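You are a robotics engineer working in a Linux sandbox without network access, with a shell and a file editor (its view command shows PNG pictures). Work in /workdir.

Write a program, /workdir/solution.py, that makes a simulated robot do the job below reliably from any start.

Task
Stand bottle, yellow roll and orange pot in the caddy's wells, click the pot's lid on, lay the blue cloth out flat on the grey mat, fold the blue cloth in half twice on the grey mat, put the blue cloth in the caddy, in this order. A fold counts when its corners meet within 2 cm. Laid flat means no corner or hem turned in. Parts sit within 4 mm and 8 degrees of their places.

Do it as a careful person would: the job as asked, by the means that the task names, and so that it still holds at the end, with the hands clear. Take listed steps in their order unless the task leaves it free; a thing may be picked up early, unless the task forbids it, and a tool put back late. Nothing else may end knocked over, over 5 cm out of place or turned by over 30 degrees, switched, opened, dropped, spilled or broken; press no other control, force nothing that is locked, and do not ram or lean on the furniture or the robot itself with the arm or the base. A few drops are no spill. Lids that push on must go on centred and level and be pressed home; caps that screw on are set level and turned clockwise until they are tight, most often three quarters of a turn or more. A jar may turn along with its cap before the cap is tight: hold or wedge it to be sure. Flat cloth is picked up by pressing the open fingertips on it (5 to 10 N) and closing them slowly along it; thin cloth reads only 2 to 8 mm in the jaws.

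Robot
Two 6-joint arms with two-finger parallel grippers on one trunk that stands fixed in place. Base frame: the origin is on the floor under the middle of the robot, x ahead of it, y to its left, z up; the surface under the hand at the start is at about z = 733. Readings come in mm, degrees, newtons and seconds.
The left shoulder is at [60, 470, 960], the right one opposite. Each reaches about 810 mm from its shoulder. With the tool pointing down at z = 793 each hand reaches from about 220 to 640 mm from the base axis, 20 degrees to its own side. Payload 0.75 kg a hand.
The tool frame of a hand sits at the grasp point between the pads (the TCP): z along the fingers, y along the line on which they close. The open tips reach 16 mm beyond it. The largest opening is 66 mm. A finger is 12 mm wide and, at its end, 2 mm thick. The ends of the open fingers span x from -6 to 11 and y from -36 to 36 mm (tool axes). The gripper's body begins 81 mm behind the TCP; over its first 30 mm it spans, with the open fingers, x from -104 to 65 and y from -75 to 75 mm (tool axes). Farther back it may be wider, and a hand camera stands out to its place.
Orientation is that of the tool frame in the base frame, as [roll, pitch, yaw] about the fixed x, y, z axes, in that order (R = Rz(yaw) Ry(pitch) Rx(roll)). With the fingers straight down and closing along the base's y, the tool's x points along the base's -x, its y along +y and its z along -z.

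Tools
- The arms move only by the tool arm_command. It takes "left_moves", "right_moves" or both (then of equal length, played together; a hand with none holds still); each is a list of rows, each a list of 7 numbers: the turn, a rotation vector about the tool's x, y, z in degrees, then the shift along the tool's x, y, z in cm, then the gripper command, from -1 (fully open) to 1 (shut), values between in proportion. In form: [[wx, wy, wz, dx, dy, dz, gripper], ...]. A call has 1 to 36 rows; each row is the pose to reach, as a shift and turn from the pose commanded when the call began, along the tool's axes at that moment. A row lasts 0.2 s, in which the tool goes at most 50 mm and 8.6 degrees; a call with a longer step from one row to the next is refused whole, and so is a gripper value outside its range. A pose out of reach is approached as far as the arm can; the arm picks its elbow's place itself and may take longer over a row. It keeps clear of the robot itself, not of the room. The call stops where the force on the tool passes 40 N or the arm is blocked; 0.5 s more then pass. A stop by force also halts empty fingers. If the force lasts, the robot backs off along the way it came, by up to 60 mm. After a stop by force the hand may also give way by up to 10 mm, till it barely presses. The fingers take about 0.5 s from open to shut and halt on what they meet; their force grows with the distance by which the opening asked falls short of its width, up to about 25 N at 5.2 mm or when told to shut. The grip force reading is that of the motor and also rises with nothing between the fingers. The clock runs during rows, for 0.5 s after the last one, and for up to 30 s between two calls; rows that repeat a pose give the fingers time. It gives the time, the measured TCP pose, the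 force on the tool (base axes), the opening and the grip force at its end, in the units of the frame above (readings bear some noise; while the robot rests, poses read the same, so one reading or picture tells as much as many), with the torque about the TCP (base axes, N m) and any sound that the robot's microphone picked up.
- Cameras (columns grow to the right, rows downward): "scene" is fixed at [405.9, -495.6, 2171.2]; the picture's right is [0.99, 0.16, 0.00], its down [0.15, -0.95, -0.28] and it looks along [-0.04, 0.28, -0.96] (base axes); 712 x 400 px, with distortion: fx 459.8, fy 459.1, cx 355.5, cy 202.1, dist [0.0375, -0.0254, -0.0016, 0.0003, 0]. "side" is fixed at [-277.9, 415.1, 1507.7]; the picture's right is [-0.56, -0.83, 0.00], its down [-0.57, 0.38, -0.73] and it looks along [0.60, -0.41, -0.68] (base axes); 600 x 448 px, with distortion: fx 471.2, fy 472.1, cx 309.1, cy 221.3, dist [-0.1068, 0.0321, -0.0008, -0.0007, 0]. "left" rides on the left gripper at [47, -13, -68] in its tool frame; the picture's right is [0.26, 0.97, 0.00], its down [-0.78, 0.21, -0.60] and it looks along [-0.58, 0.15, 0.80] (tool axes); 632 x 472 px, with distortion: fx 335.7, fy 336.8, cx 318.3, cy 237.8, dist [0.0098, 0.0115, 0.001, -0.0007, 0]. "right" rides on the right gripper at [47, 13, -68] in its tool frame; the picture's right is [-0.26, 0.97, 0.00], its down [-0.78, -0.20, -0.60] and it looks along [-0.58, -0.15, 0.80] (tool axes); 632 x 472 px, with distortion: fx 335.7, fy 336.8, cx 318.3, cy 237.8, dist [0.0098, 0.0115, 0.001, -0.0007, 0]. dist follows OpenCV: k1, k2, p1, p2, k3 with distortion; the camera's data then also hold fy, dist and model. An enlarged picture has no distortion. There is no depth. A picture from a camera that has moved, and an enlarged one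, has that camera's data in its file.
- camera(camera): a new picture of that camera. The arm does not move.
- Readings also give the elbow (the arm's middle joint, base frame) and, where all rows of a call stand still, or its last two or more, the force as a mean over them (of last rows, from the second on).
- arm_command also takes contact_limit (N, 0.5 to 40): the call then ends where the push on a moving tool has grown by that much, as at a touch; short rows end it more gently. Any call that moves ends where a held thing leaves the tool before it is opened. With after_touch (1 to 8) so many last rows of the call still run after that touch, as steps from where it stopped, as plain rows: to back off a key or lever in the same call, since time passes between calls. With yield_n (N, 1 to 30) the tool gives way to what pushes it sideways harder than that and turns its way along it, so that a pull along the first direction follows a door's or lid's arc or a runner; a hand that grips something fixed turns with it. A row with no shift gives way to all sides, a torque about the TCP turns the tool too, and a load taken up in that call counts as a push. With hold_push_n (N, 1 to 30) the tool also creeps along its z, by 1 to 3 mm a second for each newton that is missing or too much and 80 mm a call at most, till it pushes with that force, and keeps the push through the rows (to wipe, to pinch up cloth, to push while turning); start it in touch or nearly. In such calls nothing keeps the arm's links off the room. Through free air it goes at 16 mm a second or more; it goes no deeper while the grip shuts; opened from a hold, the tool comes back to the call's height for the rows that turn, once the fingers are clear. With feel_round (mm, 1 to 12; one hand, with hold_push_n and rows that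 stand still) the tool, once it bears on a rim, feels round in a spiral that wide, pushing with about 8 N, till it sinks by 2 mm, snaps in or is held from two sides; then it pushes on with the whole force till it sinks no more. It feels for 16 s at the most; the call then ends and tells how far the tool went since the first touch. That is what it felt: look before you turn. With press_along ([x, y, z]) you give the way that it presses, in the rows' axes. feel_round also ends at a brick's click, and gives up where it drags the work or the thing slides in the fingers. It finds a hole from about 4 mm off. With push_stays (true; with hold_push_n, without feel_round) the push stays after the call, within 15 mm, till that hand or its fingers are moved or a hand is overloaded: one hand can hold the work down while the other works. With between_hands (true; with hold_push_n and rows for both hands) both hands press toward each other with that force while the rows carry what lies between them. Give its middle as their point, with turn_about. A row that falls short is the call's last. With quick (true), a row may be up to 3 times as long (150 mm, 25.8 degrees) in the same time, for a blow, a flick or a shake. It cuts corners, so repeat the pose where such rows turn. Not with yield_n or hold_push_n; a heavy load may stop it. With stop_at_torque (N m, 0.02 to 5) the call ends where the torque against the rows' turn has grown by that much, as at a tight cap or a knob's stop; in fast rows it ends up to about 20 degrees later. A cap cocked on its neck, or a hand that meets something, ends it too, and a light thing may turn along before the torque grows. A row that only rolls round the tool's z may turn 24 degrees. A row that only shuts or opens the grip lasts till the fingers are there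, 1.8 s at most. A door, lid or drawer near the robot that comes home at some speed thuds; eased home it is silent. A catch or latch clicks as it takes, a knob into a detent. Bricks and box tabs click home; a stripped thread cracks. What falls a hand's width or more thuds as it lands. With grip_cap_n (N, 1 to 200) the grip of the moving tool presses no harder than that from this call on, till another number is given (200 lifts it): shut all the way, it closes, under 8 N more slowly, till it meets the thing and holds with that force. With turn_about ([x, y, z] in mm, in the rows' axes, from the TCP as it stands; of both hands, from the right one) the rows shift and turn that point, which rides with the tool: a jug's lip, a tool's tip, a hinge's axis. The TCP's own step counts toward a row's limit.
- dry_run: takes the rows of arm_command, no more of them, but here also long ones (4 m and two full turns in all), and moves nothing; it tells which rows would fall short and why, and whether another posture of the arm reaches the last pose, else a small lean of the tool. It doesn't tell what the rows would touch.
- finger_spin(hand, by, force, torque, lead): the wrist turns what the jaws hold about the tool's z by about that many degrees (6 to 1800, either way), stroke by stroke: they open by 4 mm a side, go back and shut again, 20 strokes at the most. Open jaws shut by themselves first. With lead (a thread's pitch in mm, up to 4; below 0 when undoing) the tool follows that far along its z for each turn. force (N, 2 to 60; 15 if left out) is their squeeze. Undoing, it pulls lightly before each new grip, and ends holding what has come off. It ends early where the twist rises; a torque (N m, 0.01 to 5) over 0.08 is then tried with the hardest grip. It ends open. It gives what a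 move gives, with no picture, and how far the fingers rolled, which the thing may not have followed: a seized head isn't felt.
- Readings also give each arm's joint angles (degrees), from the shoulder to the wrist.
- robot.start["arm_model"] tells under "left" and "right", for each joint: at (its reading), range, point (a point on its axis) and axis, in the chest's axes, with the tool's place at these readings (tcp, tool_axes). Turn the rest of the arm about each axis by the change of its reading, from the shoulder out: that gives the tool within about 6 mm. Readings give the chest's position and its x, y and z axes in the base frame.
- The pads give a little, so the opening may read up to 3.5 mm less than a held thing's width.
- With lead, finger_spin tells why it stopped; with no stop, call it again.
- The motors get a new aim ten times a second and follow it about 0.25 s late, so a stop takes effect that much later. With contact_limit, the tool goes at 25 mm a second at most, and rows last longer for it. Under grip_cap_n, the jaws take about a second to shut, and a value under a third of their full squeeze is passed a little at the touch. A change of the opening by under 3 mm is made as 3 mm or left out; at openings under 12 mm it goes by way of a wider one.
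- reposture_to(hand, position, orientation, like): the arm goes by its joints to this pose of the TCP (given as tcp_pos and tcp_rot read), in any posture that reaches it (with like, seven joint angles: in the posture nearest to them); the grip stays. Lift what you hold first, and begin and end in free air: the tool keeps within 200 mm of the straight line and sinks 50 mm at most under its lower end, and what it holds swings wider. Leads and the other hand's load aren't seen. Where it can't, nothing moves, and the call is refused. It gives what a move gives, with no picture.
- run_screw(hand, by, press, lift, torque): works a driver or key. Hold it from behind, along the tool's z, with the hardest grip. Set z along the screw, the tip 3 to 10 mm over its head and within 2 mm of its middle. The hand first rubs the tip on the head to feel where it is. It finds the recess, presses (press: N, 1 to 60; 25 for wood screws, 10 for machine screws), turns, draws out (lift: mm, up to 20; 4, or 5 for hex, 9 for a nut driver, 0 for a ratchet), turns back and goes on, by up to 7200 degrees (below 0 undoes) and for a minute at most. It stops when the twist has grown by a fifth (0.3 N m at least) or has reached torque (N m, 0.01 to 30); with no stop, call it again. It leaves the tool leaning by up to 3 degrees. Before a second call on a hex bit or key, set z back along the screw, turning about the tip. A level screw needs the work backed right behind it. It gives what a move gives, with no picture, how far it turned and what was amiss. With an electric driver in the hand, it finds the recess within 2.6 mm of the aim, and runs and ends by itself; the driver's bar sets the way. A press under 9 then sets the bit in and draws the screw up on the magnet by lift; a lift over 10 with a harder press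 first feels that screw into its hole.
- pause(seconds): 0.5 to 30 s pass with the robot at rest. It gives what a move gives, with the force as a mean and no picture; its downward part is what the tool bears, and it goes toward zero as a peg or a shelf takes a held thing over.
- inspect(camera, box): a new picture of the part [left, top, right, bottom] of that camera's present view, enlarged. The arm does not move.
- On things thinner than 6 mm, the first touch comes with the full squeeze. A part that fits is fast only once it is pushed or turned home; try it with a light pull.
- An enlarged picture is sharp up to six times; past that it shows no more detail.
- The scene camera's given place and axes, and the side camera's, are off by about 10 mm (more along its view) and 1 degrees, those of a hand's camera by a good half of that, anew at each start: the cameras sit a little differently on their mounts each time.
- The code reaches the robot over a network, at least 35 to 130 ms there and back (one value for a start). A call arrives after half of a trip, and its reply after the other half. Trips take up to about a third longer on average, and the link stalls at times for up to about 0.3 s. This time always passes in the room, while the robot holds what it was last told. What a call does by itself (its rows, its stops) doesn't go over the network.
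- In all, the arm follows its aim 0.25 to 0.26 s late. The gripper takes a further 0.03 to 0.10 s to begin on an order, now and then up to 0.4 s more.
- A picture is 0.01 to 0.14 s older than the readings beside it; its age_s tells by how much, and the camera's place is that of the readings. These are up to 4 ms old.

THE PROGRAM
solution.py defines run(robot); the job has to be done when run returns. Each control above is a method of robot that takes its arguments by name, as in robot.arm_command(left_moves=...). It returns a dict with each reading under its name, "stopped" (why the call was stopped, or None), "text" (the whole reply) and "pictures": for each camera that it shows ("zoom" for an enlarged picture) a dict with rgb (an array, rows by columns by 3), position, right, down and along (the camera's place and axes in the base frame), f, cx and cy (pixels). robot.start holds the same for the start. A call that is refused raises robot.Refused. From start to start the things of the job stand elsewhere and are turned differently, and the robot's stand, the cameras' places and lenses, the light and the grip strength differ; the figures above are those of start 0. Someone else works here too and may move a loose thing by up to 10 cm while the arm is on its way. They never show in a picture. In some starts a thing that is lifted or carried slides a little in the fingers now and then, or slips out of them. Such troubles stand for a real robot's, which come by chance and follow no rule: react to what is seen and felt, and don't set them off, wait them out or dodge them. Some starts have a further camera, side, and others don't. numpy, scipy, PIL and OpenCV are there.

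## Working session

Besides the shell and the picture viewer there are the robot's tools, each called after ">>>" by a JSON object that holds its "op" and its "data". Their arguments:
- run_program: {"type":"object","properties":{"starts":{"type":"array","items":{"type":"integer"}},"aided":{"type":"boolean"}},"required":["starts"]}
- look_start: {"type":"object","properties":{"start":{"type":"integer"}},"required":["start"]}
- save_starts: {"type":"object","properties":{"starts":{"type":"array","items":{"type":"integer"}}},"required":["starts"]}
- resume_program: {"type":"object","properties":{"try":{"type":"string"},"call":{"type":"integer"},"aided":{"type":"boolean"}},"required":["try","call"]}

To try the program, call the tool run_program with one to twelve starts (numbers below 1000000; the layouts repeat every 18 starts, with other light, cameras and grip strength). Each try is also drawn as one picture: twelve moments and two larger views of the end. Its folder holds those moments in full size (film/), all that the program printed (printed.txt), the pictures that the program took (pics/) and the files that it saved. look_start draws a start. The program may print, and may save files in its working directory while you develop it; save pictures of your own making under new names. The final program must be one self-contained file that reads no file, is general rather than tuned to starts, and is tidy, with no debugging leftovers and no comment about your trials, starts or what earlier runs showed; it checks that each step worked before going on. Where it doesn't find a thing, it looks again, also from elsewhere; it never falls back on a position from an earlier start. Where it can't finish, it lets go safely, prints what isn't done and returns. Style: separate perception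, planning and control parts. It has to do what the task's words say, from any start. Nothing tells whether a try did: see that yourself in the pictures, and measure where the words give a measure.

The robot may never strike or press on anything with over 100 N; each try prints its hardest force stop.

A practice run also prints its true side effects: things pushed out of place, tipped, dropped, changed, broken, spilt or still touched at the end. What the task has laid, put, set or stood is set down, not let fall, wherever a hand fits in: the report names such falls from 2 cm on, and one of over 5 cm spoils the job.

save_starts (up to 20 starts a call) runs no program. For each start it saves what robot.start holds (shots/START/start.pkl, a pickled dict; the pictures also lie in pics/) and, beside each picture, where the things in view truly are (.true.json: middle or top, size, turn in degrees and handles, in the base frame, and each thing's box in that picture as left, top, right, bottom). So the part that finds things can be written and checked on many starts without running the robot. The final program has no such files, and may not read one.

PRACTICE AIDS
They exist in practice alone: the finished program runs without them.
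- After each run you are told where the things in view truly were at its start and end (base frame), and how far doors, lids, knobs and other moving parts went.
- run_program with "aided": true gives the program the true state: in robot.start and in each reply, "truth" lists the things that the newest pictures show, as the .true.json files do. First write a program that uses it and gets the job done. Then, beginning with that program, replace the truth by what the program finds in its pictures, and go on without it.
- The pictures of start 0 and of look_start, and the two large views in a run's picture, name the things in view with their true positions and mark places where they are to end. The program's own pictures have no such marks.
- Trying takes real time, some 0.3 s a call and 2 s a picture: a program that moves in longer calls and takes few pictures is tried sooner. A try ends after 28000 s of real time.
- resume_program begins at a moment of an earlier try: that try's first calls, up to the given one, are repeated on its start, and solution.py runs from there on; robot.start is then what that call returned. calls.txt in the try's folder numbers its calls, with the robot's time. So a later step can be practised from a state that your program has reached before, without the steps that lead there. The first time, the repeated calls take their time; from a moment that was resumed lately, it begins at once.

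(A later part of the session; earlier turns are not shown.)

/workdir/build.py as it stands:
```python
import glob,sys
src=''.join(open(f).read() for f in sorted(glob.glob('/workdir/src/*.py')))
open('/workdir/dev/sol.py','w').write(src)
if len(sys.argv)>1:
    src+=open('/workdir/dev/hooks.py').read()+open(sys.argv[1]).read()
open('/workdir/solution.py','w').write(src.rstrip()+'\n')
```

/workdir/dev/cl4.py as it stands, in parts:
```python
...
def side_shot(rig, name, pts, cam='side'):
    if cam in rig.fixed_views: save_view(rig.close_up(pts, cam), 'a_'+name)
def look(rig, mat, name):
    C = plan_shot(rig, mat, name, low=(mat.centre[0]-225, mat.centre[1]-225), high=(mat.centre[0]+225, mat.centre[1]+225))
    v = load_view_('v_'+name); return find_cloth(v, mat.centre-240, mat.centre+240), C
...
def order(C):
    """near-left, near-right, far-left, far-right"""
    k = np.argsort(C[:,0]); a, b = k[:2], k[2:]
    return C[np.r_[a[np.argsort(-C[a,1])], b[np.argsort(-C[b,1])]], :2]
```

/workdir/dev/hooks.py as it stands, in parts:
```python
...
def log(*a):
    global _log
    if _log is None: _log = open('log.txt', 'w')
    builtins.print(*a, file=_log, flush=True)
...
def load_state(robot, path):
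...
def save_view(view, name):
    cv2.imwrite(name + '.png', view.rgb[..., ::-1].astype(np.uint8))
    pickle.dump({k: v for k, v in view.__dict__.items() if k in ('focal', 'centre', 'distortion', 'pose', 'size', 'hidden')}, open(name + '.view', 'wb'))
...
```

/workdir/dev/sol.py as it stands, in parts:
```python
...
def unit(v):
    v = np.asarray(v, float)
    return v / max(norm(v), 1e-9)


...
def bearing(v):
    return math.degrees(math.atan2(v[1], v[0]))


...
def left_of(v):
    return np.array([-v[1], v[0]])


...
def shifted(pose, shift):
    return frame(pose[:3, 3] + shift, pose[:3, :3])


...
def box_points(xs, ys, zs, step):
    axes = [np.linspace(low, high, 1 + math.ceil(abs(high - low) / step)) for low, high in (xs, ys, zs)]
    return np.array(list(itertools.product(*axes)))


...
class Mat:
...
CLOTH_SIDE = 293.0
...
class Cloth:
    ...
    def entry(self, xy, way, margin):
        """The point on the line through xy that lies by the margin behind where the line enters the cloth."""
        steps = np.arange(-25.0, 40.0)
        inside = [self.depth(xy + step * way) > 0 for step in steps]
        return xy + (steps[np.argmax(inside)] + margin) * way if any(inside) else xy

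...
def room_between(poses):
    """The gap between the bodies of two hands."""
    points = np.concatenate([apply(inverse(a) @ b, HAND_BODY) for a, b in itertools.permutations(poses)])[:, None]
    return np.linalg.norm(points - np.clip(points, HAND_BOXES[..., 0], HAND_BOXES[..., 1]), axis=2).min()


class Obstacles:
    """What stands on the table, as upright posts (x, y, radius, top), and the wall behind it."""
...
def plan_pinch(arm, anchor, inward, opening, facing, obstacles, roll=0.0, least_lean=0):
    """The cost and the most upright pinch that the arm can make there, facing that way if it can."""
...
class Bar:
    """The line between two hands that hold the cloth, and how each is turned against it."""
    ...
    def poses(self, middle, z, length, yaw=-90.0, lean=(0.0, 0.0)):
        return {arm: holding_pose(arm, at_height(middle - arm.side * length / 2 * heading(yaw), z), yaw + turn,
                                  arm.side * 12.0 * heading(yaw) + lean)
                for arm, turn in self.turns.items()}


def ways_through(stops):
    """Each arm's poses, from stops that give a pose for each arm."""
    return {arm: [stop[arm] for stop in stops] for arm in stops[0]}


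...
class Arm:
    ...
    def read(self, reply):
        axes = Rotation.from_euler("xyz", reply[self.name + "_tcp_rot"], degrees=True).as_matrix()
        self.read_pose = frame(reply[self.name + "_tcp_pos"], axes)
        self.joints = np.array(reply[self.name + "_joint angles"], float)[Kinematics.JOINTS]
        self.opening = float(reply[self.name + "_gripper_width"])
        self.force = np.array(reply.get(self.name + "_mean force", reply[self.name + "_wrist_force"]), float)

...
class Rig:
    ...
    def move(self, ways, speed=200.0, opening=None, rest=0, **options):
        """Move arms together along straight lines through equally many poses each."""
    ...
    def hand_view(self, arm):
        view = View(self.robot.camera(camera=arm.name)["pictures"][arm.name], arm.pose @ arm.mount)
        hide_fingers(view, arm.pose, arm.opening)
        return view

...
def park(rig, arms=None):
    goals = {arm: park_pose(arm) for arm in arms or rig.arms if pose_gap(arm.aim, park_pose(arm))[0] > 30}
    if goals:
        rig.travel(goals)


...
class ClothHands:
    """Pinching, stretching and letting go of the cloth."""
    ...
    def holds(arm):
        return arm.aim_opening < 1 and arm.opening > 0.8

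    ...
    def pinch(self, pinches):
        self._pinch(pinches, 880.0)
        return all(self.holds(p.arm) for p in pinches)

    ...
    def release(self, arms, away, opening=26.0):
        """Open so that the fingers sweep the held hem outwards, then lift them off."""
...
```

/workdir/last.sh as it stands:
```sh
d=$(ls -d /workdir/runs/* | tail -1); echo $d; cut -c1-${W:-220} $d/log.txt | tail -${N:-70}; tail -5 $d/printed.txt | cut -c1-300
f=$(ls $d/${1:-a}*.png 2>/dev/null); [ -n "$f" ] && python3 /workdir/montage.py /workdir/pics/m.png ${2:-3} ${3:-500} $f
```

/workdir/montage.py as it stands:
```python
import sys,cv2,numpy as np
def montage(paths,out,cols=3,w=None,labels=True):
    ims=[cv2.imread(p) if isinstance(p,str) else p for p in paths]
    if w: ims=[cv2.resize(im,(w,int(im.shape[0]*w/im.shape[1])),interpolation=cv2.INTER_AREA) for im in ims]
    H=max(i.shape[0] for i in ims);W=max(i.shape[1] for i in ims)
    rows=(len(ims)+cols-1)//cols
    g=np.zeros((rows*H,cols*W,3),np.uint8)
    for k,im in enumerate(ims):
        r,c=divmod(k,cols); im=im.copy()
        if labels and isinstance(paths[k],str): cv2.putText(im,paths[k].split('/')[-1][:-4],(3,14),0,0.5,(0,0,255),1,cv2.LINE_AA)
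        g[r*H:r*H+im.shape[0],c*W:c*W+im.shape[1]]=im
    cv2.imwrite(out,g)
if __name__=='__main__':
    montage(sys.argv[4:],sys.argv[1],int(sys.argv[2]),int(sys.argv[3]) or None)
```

>>> {"op": "resume_program", "data": {"try": "029_start2", "call": 589, "aided": true}}

```text
start 2: the program ran to its end; ended at 752 s after 53 calls; force stops 0; side effects: none; picture: runs/032_start2/film.png
truly, at the start (base frame, mm): caddy middle [476.0, -285.0, 745.0], turned 93.0 degrees; small cleaner bottle middle [351.0, 305.0, 782.0], turned 11.0 degrees; bag roll middle [495.0, 275.0, 772.0], turned 150.0 degrees; shard pot middle [299.0, 460.0, 760.0], turned 9.0 degrees; shard pot lid middle [477.0, 379.0, 743.0], turned 96.0 degrees; blue cloth middle [643.0, 373.0, 747.0], its own corners [[682.0, 446.0, 731.0], [636.0, 381.0, 731.0], [554.0, 298.0, 731.0], [687.0, 349.0, 731.0]], 20% lying open; grey mat top [475.0, 29.0, 733.0], turned -90.0 degrees; caddy top [511.0, -283.0, 734.0], turned 93.0 degrees
truly, at the end (base frame, mm): caddy middle [476.0, -283.0, 745.0], turned 92.0 degrees; small cleaner bottle middle [381.0, -357.0, 786.0], turned 50.0 degrees; bag roll middle [376.0, -209.0, 776.0], turned 84.0 degrees; shard pot middle [377.0, -281.0, 764.0], turned -44.0 degrees; shard pot lid middle [377.0, -281.0, 801.0], turned 94.0 degrees; blue cloth middle [460.0, 24.0, 736.0], its own corners [[546.0, -115.0, 750.0], [326.0, -121.0, 747.0], [317.0, 168.0, 734.0], [568.0, 158.0, 765.0]], 87% lying open; grey mat top [475.0, 29.0, 733.0], turned -90.0 degrees; caddy top [511.0, -282.0, 734.0], turned 92.0 degrees; blue tablet carton middle [268.0, -555.0, 738.0], turned 3.0 degrees
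```

```bash
cd /workdir; W=170 bash last.sh "[ah]" 4 400
```

```text
/workdir/runs/032_start2
0 [[314, -95, 734], [566, -88, 734], [624, 165, 738], [331, 173, 745]] 0.94 sides [270. 252. 261. 293.]
 plan [0, 0] turns [ -0.7 179.3] len 238 room 21
 taut 260.8 2.0 2.4
 end [558.5 147.8 740.9] [ 555.7 -106.8  739.4] 2.0 2.4 lean [  1.4 -13.2] [ 5.9 16.4]
11 [[549, -118, 743], [335, -96, 762], [323, 178, 738], [540, 158, 741]] 0.88 sides [277. 216. 276. 218.]
saved state1 at call 607 real 54
 plan [0, 0] turns [   3.8 -176.2] len 244 room 27
 taut 266.4 2.4 1.2
 end [558.1 150.6 738.2] [ 557.3 -110.8  739.8] 2.6 1.2 lean [  1.7 -12.9] [ 6.1 16.6]
21 [[311, -121, 735], [573, -108, 758], [562, 160, 753], [331, 174, 734]] 0.89 sides [297. 263. 269. 232.]
saved state2 at call 625 real 109
 plan [0, 0] turns [   0. -180.] len 265 room 48
 taut 271.8 2.2 2.2
 end [555.4 154.7 738.7] [ 551.9 -110.3  738.3] 2.2 2.2 lean [  0.9 -12.8] [ 5.5 16. ]
31 [[547, -116, 750], [327, -121, 747], [318, 167, 734], [569, 156, 765]] 0.87 sides [274. 220. 289. 253.]
saved state3 at call 642 real 164
```

View /workdir/pics/m.png

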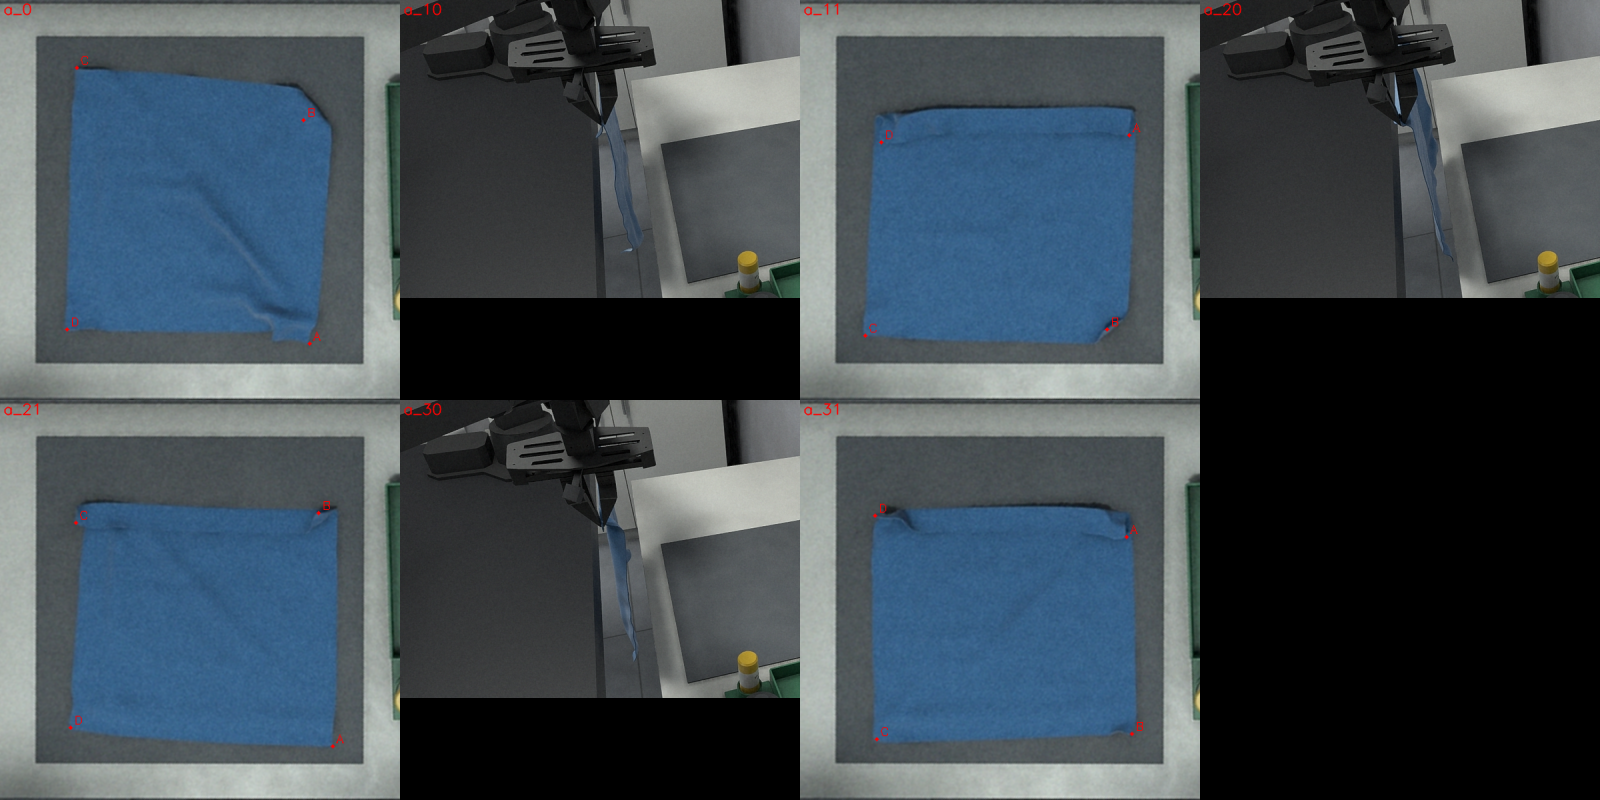

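```bash
cd /workdir; cat >> dev/cl4.py <<'EOF'
def vpinch(arm, cl, P, e, n, ob, beta, depth, opening, roll, inset=14):
    """inner finger `depth` inside the outline; beta -45 = straddle"""
    c, s = math.cos(math.radians(beta)), math.sin(math.radians(beta)); inward = c*n + s*e; t = c*e - s*n
    if beta == -45: anchor = P + inset*unit(e+n) + opening/2*inward
    elif beta == 45: anchor = P + depth*inward
    else: anchor = cl.entry(P + inset*(e if beta == 0 else n), inward, depth)
    return plan_pinch(arm, anchor, inward, opening, bearing(t), ob, roll, least_lean=10 if beta < 60 else 0)[1]
def near_shot(rig, arm, name, r=45):
    p = arm.tips if hasattr(arm, 'tips') else arm; side_shot(rig, name, box_points((p[0]-r,p[0]+r),(p[1]-r,p[1]+r),(p[2]-r/2,p[2]+r/3),1000))
def flip_lay(rig, mat, cl, P, Q, tag, V, centre, pitch=0):
    H = ClothHands(rig); L, R = rig.arms; ob = Obstacles(mat); e = unit(Q-P); n = left_of(e)*np.sign(left_of(e)@(cl.centre-P))
    ps = [vpinch(L, cl, P, e, n, ob, *V), vpinch(R, cl, Q, -e, n, ob, *V)]; bar = Bar(ps)
    log('VAR', tag, V, pitch, 'turns', np.array(list(bar.turns.values())), 'len %.0f room %.0f' % (bar.length, room_between([p.pose for p in ps])))
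    for k in range(3):
        if H.pinch([p for p in ps if not H.holds(p.arm)]): break
        log('  missed', L.opening, R.opening)
    else:
        H.release(rig.arms, -n); park(rig); return look(rig, mat, tag+'3')
    save_view(rig.hand_view(L), 'a_'+tag+'0')
    cx, cy = centre; drop_ = CLOTH_SIDE - (ps[0].anchor-P)@n; x1 = cx - CLOTH_SIDE/2 + drop_ - 20; x0 = x1 - drop_ - 45; top = 733 + drop_; s0 = np.array([x0, cy]); G = bar.length
    rig.move(ways_through([bar.poses(bar.middle, 880, G, bar.yaw), bar.poses(s0, top+25, G)]), speed=200)
    ln = np.array([-pitch, 0.]); end = bar.poses(np.array([x1+27, cy]), 739, G-2, lean=ln); end = {a: shifted(T, np.array([-27., 0, 0])) for a, T in end.items()}
    rig.move(ways_through([bar.poses(s0, top+10, G), bar.poses(s0+[65, 0], top-20, G), bar.poses(np.array([(x0+65+x1)/2-5, cy]), (top-20+741)/2, G), {a: shifted(T, np.array([-14., 0, 6])) for a, T in end.items()}, end]), speed=150, rest=1, pressing=True)
    log('  end', L.opening, R.opening); p = L.tips; save_view(rig.hand_view(L), 'a_'+tag+'1')
    H.release(rig.arms, np.array([1., 0])); park(rig); near_shot(rig, p, tag+'2')
    return look(rig, mat, tag+'3')
EOF
cat > dev/e26.py <<'EOF'
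exec(open('/workdir/dev/cl4.py').read())
def run(robot):
    rig,more=load_state(robot,'/workdir/runs/029_start2/state.pkl');mat=Mat(*more['mat']);L,R=rig.arms
    cl,C=look(rig,mat,'0');os.remove('a_0.png')
    for i,V in enumerate([(0,20,30,2.5),(0,14,26,3),(45,26,32,2),(90,38,32,0,9),(90,20,30,2.5,12),(-45,0,40,0,20)]):
        O=order(C);cl,C=flip_lay(rig,mat,cl,O[0],O[1],str(i),V,centre=(475,19))
EOF
python3 build.py dev/e26.py
```

```text
(no output)
```

>>> {"op": "resume_program", "data": {"try": "029_start2", "call": 589, "aided": true}}

```text
start 2: the program crashed; ended at 809 s after 86 calls; force stops 0; side effects: none; picture: runs/033_start2/film.png
truly, at the start (base frame, mm): caddy middle [476.0, -285.0, 745.0], turned 93.0 degrees; small cleaner bottle middle [351.0, 305.0, 782.0], turned 11.0 degrees; bag roll middle [495.0, 275.0, 772.0], turned 150.0 degrees; shard pot middle [299.0, 460.0, 760.0], turned 9.0 degrees; shard pot lid middle [477.0, 379.0, 743.0], turned 96.0 degrees; blue cloth middle [643.0, 373.0, 747.0], its own corners [[682.0, 446.0, 731.0], [636.0, 381.0, 731.0], [554.0, 298.0, 731.0], [687.0, 349.0, 731.0]], 20% lying open; grey mat top [475.0, 29.0, 733.0], turned -90.0 degrees; caddy top [511.0, -283.0, 734.0], turned 93.0 degrees
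truly, at the end (base frame, mm): caddy middle [476.0, -283.0, 745.0], turned 92.0 degrees; small cleaner bottle middle [381.0, -357.0, 786.0], turned 50.0 degrees; bag roll middle [375.0, -210.0, 776.0], turned 86.0 degrees; shard pot middle [377.0, -281.0, 764.0], turned -44.0 degrees; shard pot lid middle [377.0, -281.0, 801.0], turned 94.0 degrees; blue cloth middle [407.0, 112.0, 743.0], its own corners [[337.0, 178.0, 763.0], [428.0, 30.0, 735.0], [397.0, 216.0, 737.0], [568.0, 141.0, 743.0]], 38% lying open; grey mat top [475.0, 29.0, 733.0], turned -90.0 degrees; caddy top [511.0, -282.0, 734.0], turned 92.0 degrees; blue tablet carton middle [268.0, -555.0, 738.0], turned 3.0 degrees
Traceback (most recent call last):
  File "solution.py", line 1962, in run
    O=order(C);cl,C=flip_lay(rig,mat,cl,O[0],O[1],str(i),V,centre=(475,19))
                    ~~~~~~~~^^^^^^^^^^^^^^^^^^^^^^^^^^^^^^^^^^^^^^^^^^^^^^^
  File "<string>", line 50, in flip_lay
  File "solution.py", line 1188, in __init__
    left, right = (pinch.anchor for pinch in pinches)
    ^^^^^^^^^^^
  File "solution.py", line 1188, in <genexpr>
    left, right = (pinch.anchor for pinch in pinches)
                   ^^^^^^^^^^^^
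AttributeError: 'NoneType' object has no attribute 'anchor'
```

```bash
cd /workdir; W=170 bash last.sh "[ah]" 4 380
```

```text
/workdir/runs/033_start2
0 [[314, -95, 734], [566, -88, 734], [624, 165, 738], [331, 173, 745]] 0.94 sides [270. 252. 261. 293.]
VAR 0 (0, 20, 30, 2.5) 0 turns [ -0.9 179.1] len 242 room 25
  end 1.7 2.0
03 [[617, -115, 735], [339, -121, 761], [306, 156, 738], [601, 162, 735]] 0.98 sides [278. 279. 281. 295.]
VAR 1 (0, 14, 26, 3) 0 turns [   2.3 -177.7] len 252 room 35
   [text] 614 ['stopped in row 3 (left hand): the held thing left the tool; the commanded pose is now the measured one']
  missed 0.0 1.7
   [text] 622 ['stopped in row 3 (left hand): the held thing left the tool; the commanded pose is now the measured one']
  missed 0.0 1.7
  end 1.9 1.7
13 [[328, -153, 738], [621, -132, 737], [607, 151, 736], [314, 141, 734]] 1.0 sides [295. 294. 284. 293.]
VAR 2 (45, 26, 32, 2) 0 turns [ -45. -135.] len 259 room 55
  missed 2.0 0.0
  missed 2.0 0.0
  missed 2.0 0.0
23 [[328, -151, 737], [621, -132, 737], [607, 152, 736], [323, 134, 734]] 0.99 sides [286. 294. 285. 285.]
VAR 3 (90, 38, 32, 0, 9) 0 turns [-90. -90.] len 216 room 98
   [text] 669 ['stopped in row 1 (right hand): the held thing left the tool; the commanded pose is now the measured one']
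  end 1.7 0.0
33 [[338, 177, 763], [429, 28, 735], [398, 214, 737], [569, 139, 743]] 0.38 sides [235. 176. 189. 187.]
    ^^^^^^^^^^^
  File "solution.py", line 1188, in <genexpr>
    left, right = (pinch.anchor for pinch in pinches)
                   ^^^^^^^^^^^^
AttributeError: 'NoneType' object has no attribute 'anchor'
```

View /workdir/pics/m.png

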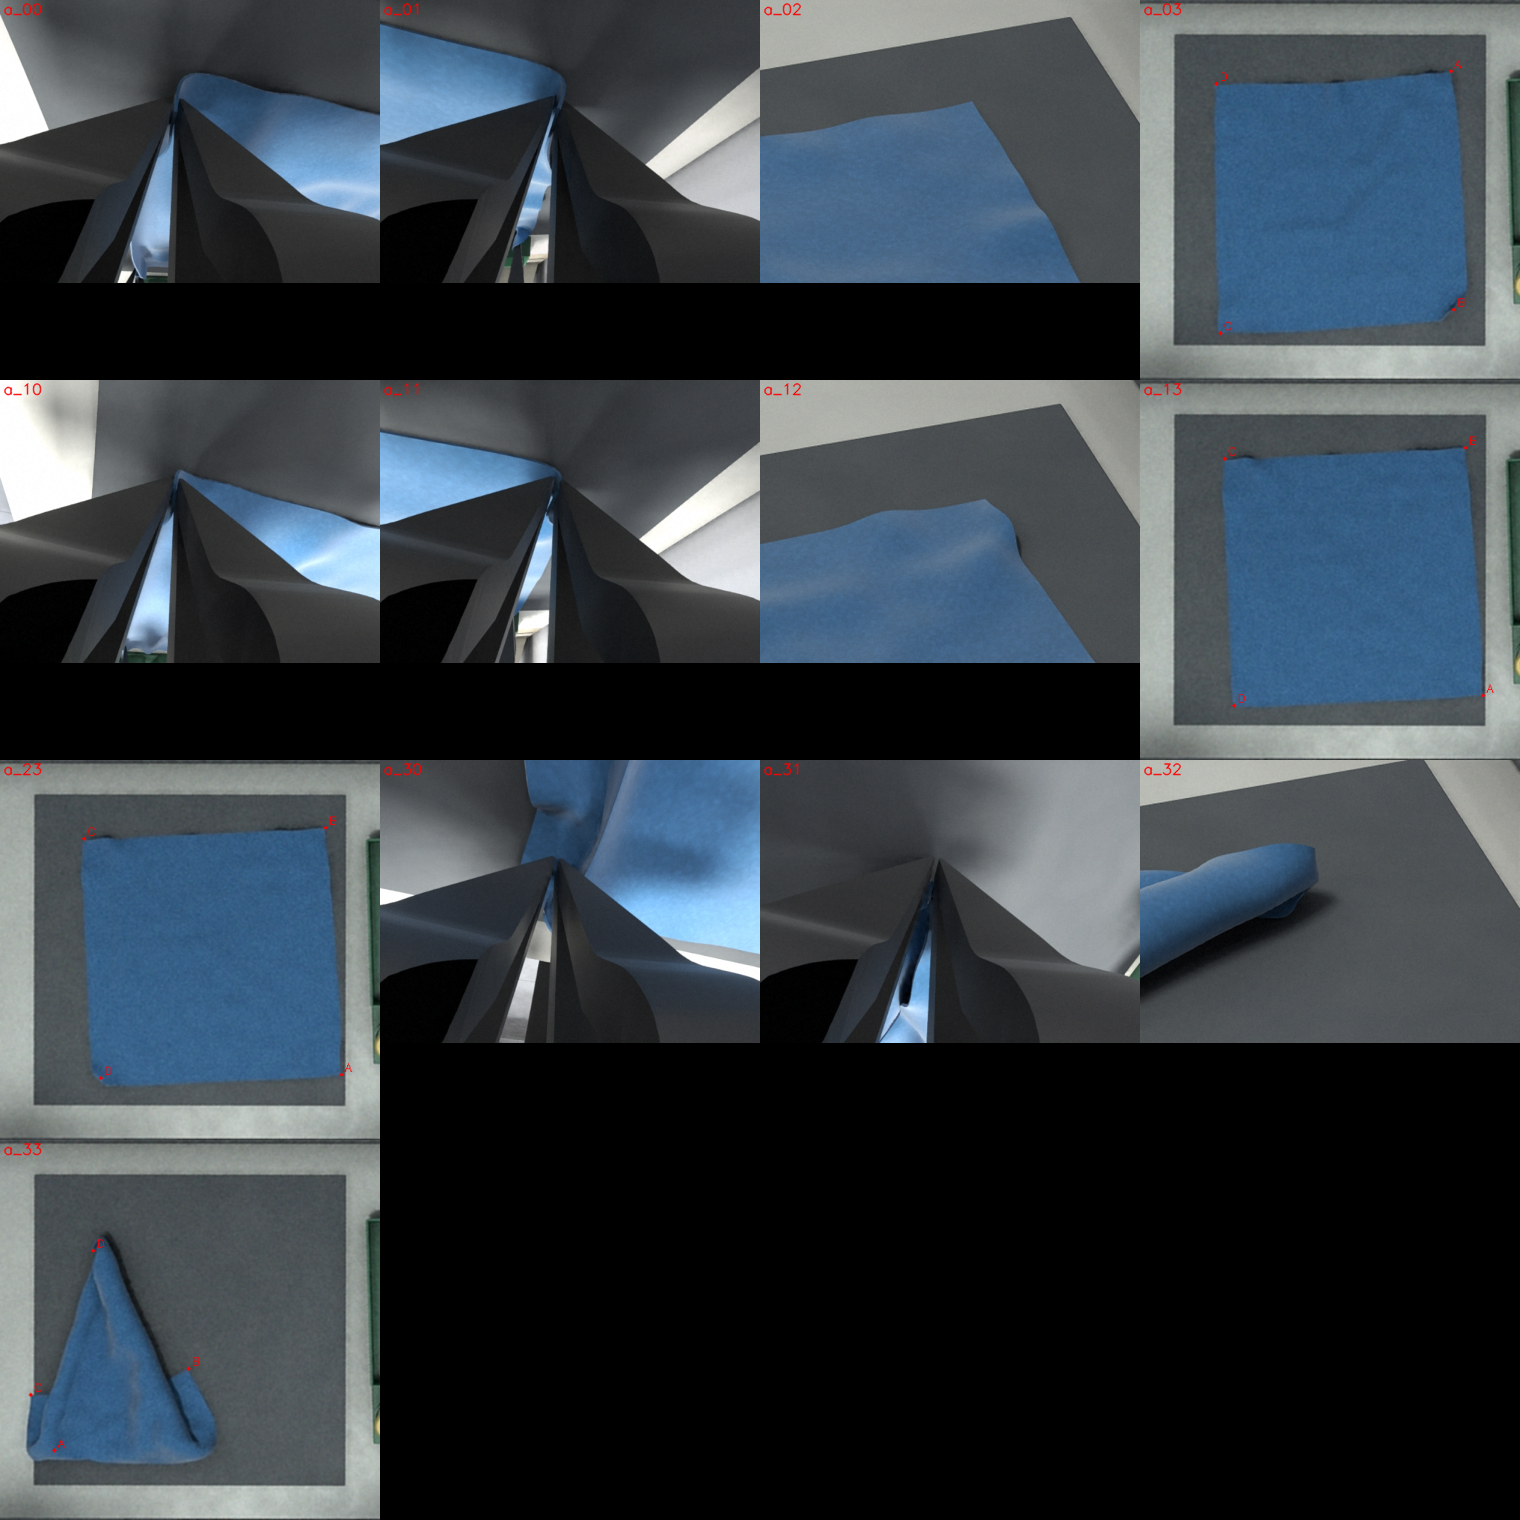

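```bash
cd /workdir; sed -n '/^class Caddy/,$p' src/27_parts.py; grep -n "^RIM_Z\|^FLOOR_Z\|^TRAY\|^PARTS\|^LID\|^POT\|^BOTTLE\|^ROLL" src/27_parts.py; python3 - <<'EOF'
import json,glob,collections
c=collections.defaultdict(list)
for s in range(18):
    t=json.load(open(glob.glob(f'/workdir/shots/{s}/pics/*scene.true.json')[0]))
    t=t if isinstance(t,list) else t.get('things',t)
    m=[x for x in t if x['name']=='grey mat'][0];c[tuple(m['top'][:2])].append(s)
print(dict(c))
EOF
```

```text
class Caddy:
    """The caddy's frame sits in the middle of its underside, with the wells at its +y end."""

    def __init__(self, pose, stowed=()):
        self.pose, self.stowed = pose, list(stowed)

    def point(self, xy, z=FLOOR_Z):
        return apply(self.pose, at_height(xy, z - TABLE_Z))

    def seat(self, part):
        """Where the part's foot is when it is home."""
        return self.point(part.well, FLOOR_Z + (POT.height - 7 if part is LID else 0))

    def covers(self, xy):
        return np.all(np.abs(apply(inverse(self.pose), at_height(xy, 0))[..., :2]) < (98, 133), -1)

    def outlines(self, pose, eye):
        eye, rim = apply(inverse(pose), eye), RIM_Z - TABLE_Z
        hollows = [Outline.circle(at_height(part.well, rim), part.radius + 0.55, 60)
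                   for part in PARTS[:3] if part not in self.stowed]
        hollows.append(Outline.polygon(TRAY_CENTRE + rectangle(TRAY_HALF, TRAY_HALF), rim, 24))
        sides = [Outline.polygon(TRAY_CENTRE + rectangle(TRAY_HALF + 2.4, TRAY_HALF + 2.4), z, 24) for z in (rim, 0)]
        sides += [Outline.polygon([0, 98] + rectangle(97, 34.6), z, 20) for z in (4.9, 0)]
        seen = [side.only((((eye - side.points) * side.outward).sum(1) > 0) == (k % 2 == 1))
                for k, side in enumerate(sides)]
        border = Outline.join(seen)
        return [("shade", Outline.join(hollows)), ("green", border.only(np.abs(border.points[:, 1] - 63.5) > 1))]

    def fitted(self, view, reaches=(5, 2.5, 1.5), least_seen=0.4):
        """The caddy as the picture shows it, and how well it fits."""
        pose, shares = fit_outlines(view, lambda pose: self.outlines(pose, view.eye), self.pose,
                                    [reaches[0], reaches[0], 0.7, 0.1, 0.1, reaches[0] / 8], reaches, least_seen)
        return Caddy(pose, self.stowed), np.mean(shares)


def find_caddy(view, low, high, stowed=()):
    """The caddy within a box of the plan, or None."""
    green, grid = plan_image(view, colour_field(view, "green"), low, high, 2.0, 745.0)
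    labels, count = ndimage.label(ndimage.binary_opening(green > 0.6, iterations=2))
    if not count:
        return None
    blob = grid[labels == 1 + np.bincount(labels.ravel())[1:].argmax()]
    centre, _, angle = cv2.minAreaRect(blob.astype(np.float32))
    guesses = [plan_pose(centre + shift * heading(angle + turn + 90), angle + turn, TABLE_Z)
               for turn in (0, 90, 180, 270) for shift in (0, 15)]
    caddy, share = max((Caddy(guess, stowed).fitted(view, (12, 6, 3, 1.5)) for guess in guesses), key=lambda fit: fit[1])
    return caddy if share > 0.45 else None
49:BOTTLE = Part("bottle", 20, 104, 58, 40, (-70.5, 98.0), [Band("blue", 11.2, 87.2, 104.3, 10.9), Band("white", 20, 2.5, 75)])
50:ROLL = Part("roll", 14, 85, 60, 28, (76.4, 98.0), [Band("yellow", 13.7, 67.6, 85, 13.3), Band("yellow", 13.9, 2.1, 37.7)])
51:POT = Part("pot", 26, 60, 48, 52, (5.7, 98.2), [Band("orange", 26, 1.2, 59.7, 26)], bore=23)
52:LID = Part("lid", 27, 27, 21, 22, POT.well, [Band("black", 26.75, 8, 11, 26.7)])
53:PARTS = (BOTTLE, ROLL, POT, LID)
56:RIM_Z = 760.0
57:FLOOR_Z = 734.0
58:TRAY_CENTRE = np.array([0.0, -35.0])
59:TRAY_HALF = 95.0
{(425.0, 29.0): [0], (475.0, 29.0): [1, 2, 3, 5, 6, 7, 8, 9, 11, 14, 15, 17], (425.0, -71.0): [4], (425.0, -21.0): [10, 12], (475.0, -21.0): [13], (525.0, -21.0): [16]}
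```

```bash
cd /workdir; wc -l src/* ; cat build.py; cat src/00_head* src/10_geo*
```

```text
   31 src/00_head.py
  206 src/10_geometry.py
  176 src/20_views.py
   49 src/22_colour.py
  170 src/25_calibration.py
  236 src/27_parts.py
   67 src/30_cloth_sight.py
  183 src/40_planning.py
   84 src/45_cloth_planning.py
  206 src/50_control.py
   62 src/60_setup.py
  323 src/70_parts.py
   55 src/80_cloth.py
 1848 total
import glob,sys
src=''.join(open(f).read() for f in sorted(glob.glob('/workdir/src/*.py')))
open('/workdir/dev/sol.py','w').write(src)
if len(sys.argv)>1:
    src+=open('/workdir/dev/hooks.py').read()+open(sys.argv[1]).read()
open('/workdir/solution.py','w').write(src.rstrip()+'\n')
"""Pack the cleaning caddy.

The bottle, the roll and the pot are stood in their wells, the lid is clicked on,
and the cloth is spread on the mat, folded twice and laid in the caddy's tray.
Lengths are in mm, angles in degrees, forces in N.
"""
import itertools
import math

import cv2
import numpy as np
from scipy import ndimage
from scipy.optimize import least_squares
from scipy.spatial.transform import Rotation

TABLE_Z = 730.0
MAT_Z = 733.0
MAT_SIDE = 370.0
TIP_REACH = 16.0
TIPS = np.array([1.1, 0.0, TIP_REACH])
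PADS = np.array([1.1, 0.0, 8.0])
FULL_OPENING = 66.0
# Cuts through a finger, in tool axes: z, least and greatest x, least and greatest distance from the jaw's face.
FINGER_SECTIONS = ((TIP_REACH, -4, 6.2, 0, 2), (1, -9.3, 9.1, 0.5, 9.5), (-14, -14.5, 12, 1, 17),
                   (-30, -20.5, 15, 2, 23), (-45, -26, 18, 3, 28))


class Failure(Exception):
    """A step that could not be done."""


# =============================================================================
# Geometry
# =============================================================================

UP = np.array([0.0, 0.0, 1.0])
FINGERS_DOWN = np.diag([-1.0, 1.0, -1.0])


def norm(v):
    return float(np.linalg.norm(v))


def unit(v):
    v = np.asarray(v, float)
    return v / max(norm(v), 1e-9)


def wrap(angle):
    return (angle + 180.0) % 360.0 - 180.0


def bearing(v):
    return math.degrees(math.atan2(v[1], v[0]))


def heading(angle):
    return np.array([math.cos(math.radians(angle)), math.sin(math.radians(angle))])


def left_of(v):
    return np.array([-v[1], v[0]])


def at_height(xy, z):
    """One point or an array of points of the plan, put at height z."""
    xy = np.asarray(xy, float)[..., :2]
    return np.concatenate([xy, np.broadcast_to(z, xy.shape[:-1])[..., None]], -1)


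def rotation(vector):
    """Rotation matrix of a rotation vector in degrees."""
    return cv2.Rodrigues(np.radians(np.asarray(vector, float)))[0]


def rotation_vector(matrix):
    return Rotation.from_matrix(matrix).as_rotvec(degrees=True)


def swing(start, end):
    """The least rotation that takes one direction to another."""
    axis = np.cross(start, end)
    return rotation(unit(axis) * math.degrees(math.atan2(norm(axis), np.dot(start, end))))


def tilt(pose):
    return math.degrees(math.acos(np.clip(pose[2, 2], -1, 1)))


def frame(position=(0, 0, 0), axes=None):
    pose = np.eye(4)
    pose[:3, 3] = position
    if axes is not None:
        pose[:3, :3] = axes
    return pose


def inverse(pose):
    return frame(-pose[:3, :3].T @ pose[:3, 3], pose[:3, :3].T)


def apply(pose, points):
    return np.asarray(points, float) @ pose[:3, :3].T + pose[:3, 3]


def shifted(pose, shift):
    return frame(pose[:3, 3] + shift, pose[:3, :3])


def nudged(pose, change):
    """The pose shifted by change[:3] and turned in place by change[3:]."""
    return frame(pose[:3, 3] + change[:3], rotation(change[3:]) @ pose[:3, :3])


def plan_pose(xy, yaw, z=0.0):
    return frame(at_height(xy, z), rotation(yaw * UP))


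def hand_pose(position, yaw, lean=(0.0, 0.0)):
    """Fingers down and turned by yaw, then swung by |lean| degrees to point along lean."""
    return frame(position, rotation([lean[1], -lean[0], 0.0]) @ rotation(yaw * UP) @ FINGERS_DOWN)


def yaw_and_lean(pose):
    """The inverse of hand_pose."""
    along = pose[:3, 2]
    lean = unit(along[:2]) * math.degrees(math.atan2(norm(along[:2]), -along[2]))
    level = rotation([lean[1], -lean[0], 0.0]).T @ pose[:3, :3]
    return bearing(-level[:2, 0]), lean


def pose_gap(a, b):
    return norm(a[:3, 3] - b[:3, 3]), norm(rotation_vector(a[:3, :3].T @ b[:3, :3]))


def blend(a, b, share):
    turn = rotation(share * rotation_vector(b[:3, :3] @ a[:3, :3].T))
    return frame(a[:3, 3] + share * (b[:3, 3] - a[:3, 3]), turn @ a[:3, :3])


def rectangle(half_x, half_y):
    return np.array([[half_x, half_y], [-half_x, half_y], [-half_x, -half_y], [half_x, -half_y]], float)


def plan_grid(low, high, step):
    """Points of the plan; the first index runs along x, the second along y."""
    return np.stack(np.meshgrid(np.arange(low[0], high[0], step), np.arange(low[1], high[1], step), indexing="ij"), -1)


def box_points(xs, ys, zs, step):
    axes = [np.linspace(low, high, 1 + math.ceil(abs(high - low) / step)) for low, high in (xs, ys, zs)]
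    return np.array(list(itertools.product(*axes)))


class Kinematics:
    """One arm's joint chain, with the offsets by which its motors misread it."""

    JOINTS = [0, 1, 3, 4, 5, 6]

    def __init__(self, model, chest):
        self.rest = np.array(model["at"], float)[self.JOINTS]
        self.limits = np.array(model["range"], float)[self.JOINTS]
        self.points = apply(chest, model["point"])[self.JOINTS]
        self.axes = np.array([unit(chest[:3, :3] @ model["axis"][j]) for j in self.JOINTS])
        tool_axes = Rotation.from_matrix(np.array(model["tool_axes"]).T).as_matrix()
        self.tool = chest @ frame(model["tcp"], tool_axes)
        self.shoulder, self.elbow, self.wrist = self.points[[1, 2, 4]]
        self.upper = norm(self.elbow - self.shoulder)
        self.fore = norm(self.wrist - self.elbow)
        self.hand = norm(self.tool[:3, 3] - self.wrist)
        self.rest_angles = self._link_angles(self.tool)
        self.signs = np.array([np.sign(self.axes[0, 2]), 1, 1,
                               np.sign(self.axes[3] @ (self.wrist - self.elbow)), 1,
                               np.sign(self.axes[5] @ self.tool[:3, 2])])
        self.joint_offsets = np.zeros(6)
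        self.base_offset = np.zeros(3)

    def forward(self, joints):
        pose = np.eye(4)
        for axis, point, angle in zip(self.axes, self.points, joints - self.rest):
            turn = rotation(axis * angle)
            pose = pose @ frame(point - turn @ point, turn)
        return pose @ self.tool

    def _link_angles(self, pose):
        """Azimuth, shoulder, elbow, forearm roll, wrist bend and tool roll, elbow up."""
        reach = pose[:3, 3] - self.hand * pose[:3, 2] - self.shoulder
        span = min(norm(reach), self.upper + self.fore - 1e-6)
        azimuth = bearing(reach)
        rise = math.degrees(math.atan2(reach[2], norm(reach[:2])))
        opening = math.degrees(math.acos(np.clip(
            (self.upper ** 2 + span ** 2 - self.fore ** 2) / (2 * self.upper * span), -1, 1)))
        bend = 180 - math.degrees(math.acos(np.clip(
            (self.upper ** 2 + self.fore ** 2 - span ** 2) / (2 * self.upper * self.fore), -1, 1)))
        forearm = rotation(azimuth * UP) @ rotation([0, bend - rise - opening, 0])
        wrist = forearm.T @ pose[:3, :3]
        along = wrist[:, 2]
        roll = math.degrees(math.atan2(along[1], -along[2]))
        pitch = math.degrees(math.acos(np.clip(along[0], -1, 1)))
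        if abs(roll) > 110:
            roll, pitch = wrap(roll + 180), -pitch
        rest = (rotation([roll, 0, 0]) @ rotation([0, pitch, 0])).T @ wrist
        spin = math.degrees(math.atan2(rest[2, 1], rest[1, 1]))
        return np.array([azimuth, -rise - opening, bend, roll, pitch, spin])

    def solve(self, pose):
        """Joint angles that truly put the tool at the pose."""
        angles = self._link_angles(shifted(pose, -self.base_offset))
        return wrap(self.rest + self.signs * (angles - self.rest_angles))

    def shoulder_to_wrist(self, pose):
        return pose[:3, 3] - self.hand * pose[:3, 2] - self.base_offset - self.shoulder

    def slack(self, pose):
        """How far the wrist is from the stretched arm's length, in mm."""
        return self.upper + self.fore - norm(self.shoulder_to_wrist(pose))

    def reaches(self, pose, slack=10.0):
        if self.slack(pose) < slack:
            return False
        joints = self.solve(pose) - self.joint_offsets
        return bool(np.all(joints > self.limits[:, 0] + 4) and np.all(joints < self.limits[:, 1] - 4))

    def azimuth(self, point):
        return bearing(np.asarray(point)[:2] - self.shoulder[:2])

    def true_pose(self, read_pose, joints):
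        drift = self.forward(joints + self.joint_offsets) @ inverse(self.forward(joints))
        return shifted(drift @ read_pose, self.base_offset)

    def motor_pose(self, pose, lead=0.0):
        """The pose to command for the given true one, with the joints led on by some degrees."""
        joints = self.solve(pose)
        drift = self.forward(joints - self.joint_offsets + lead) @ inverse(self.forward(joints))
        return drift @ shifted(pose, -self.base_offset)
```

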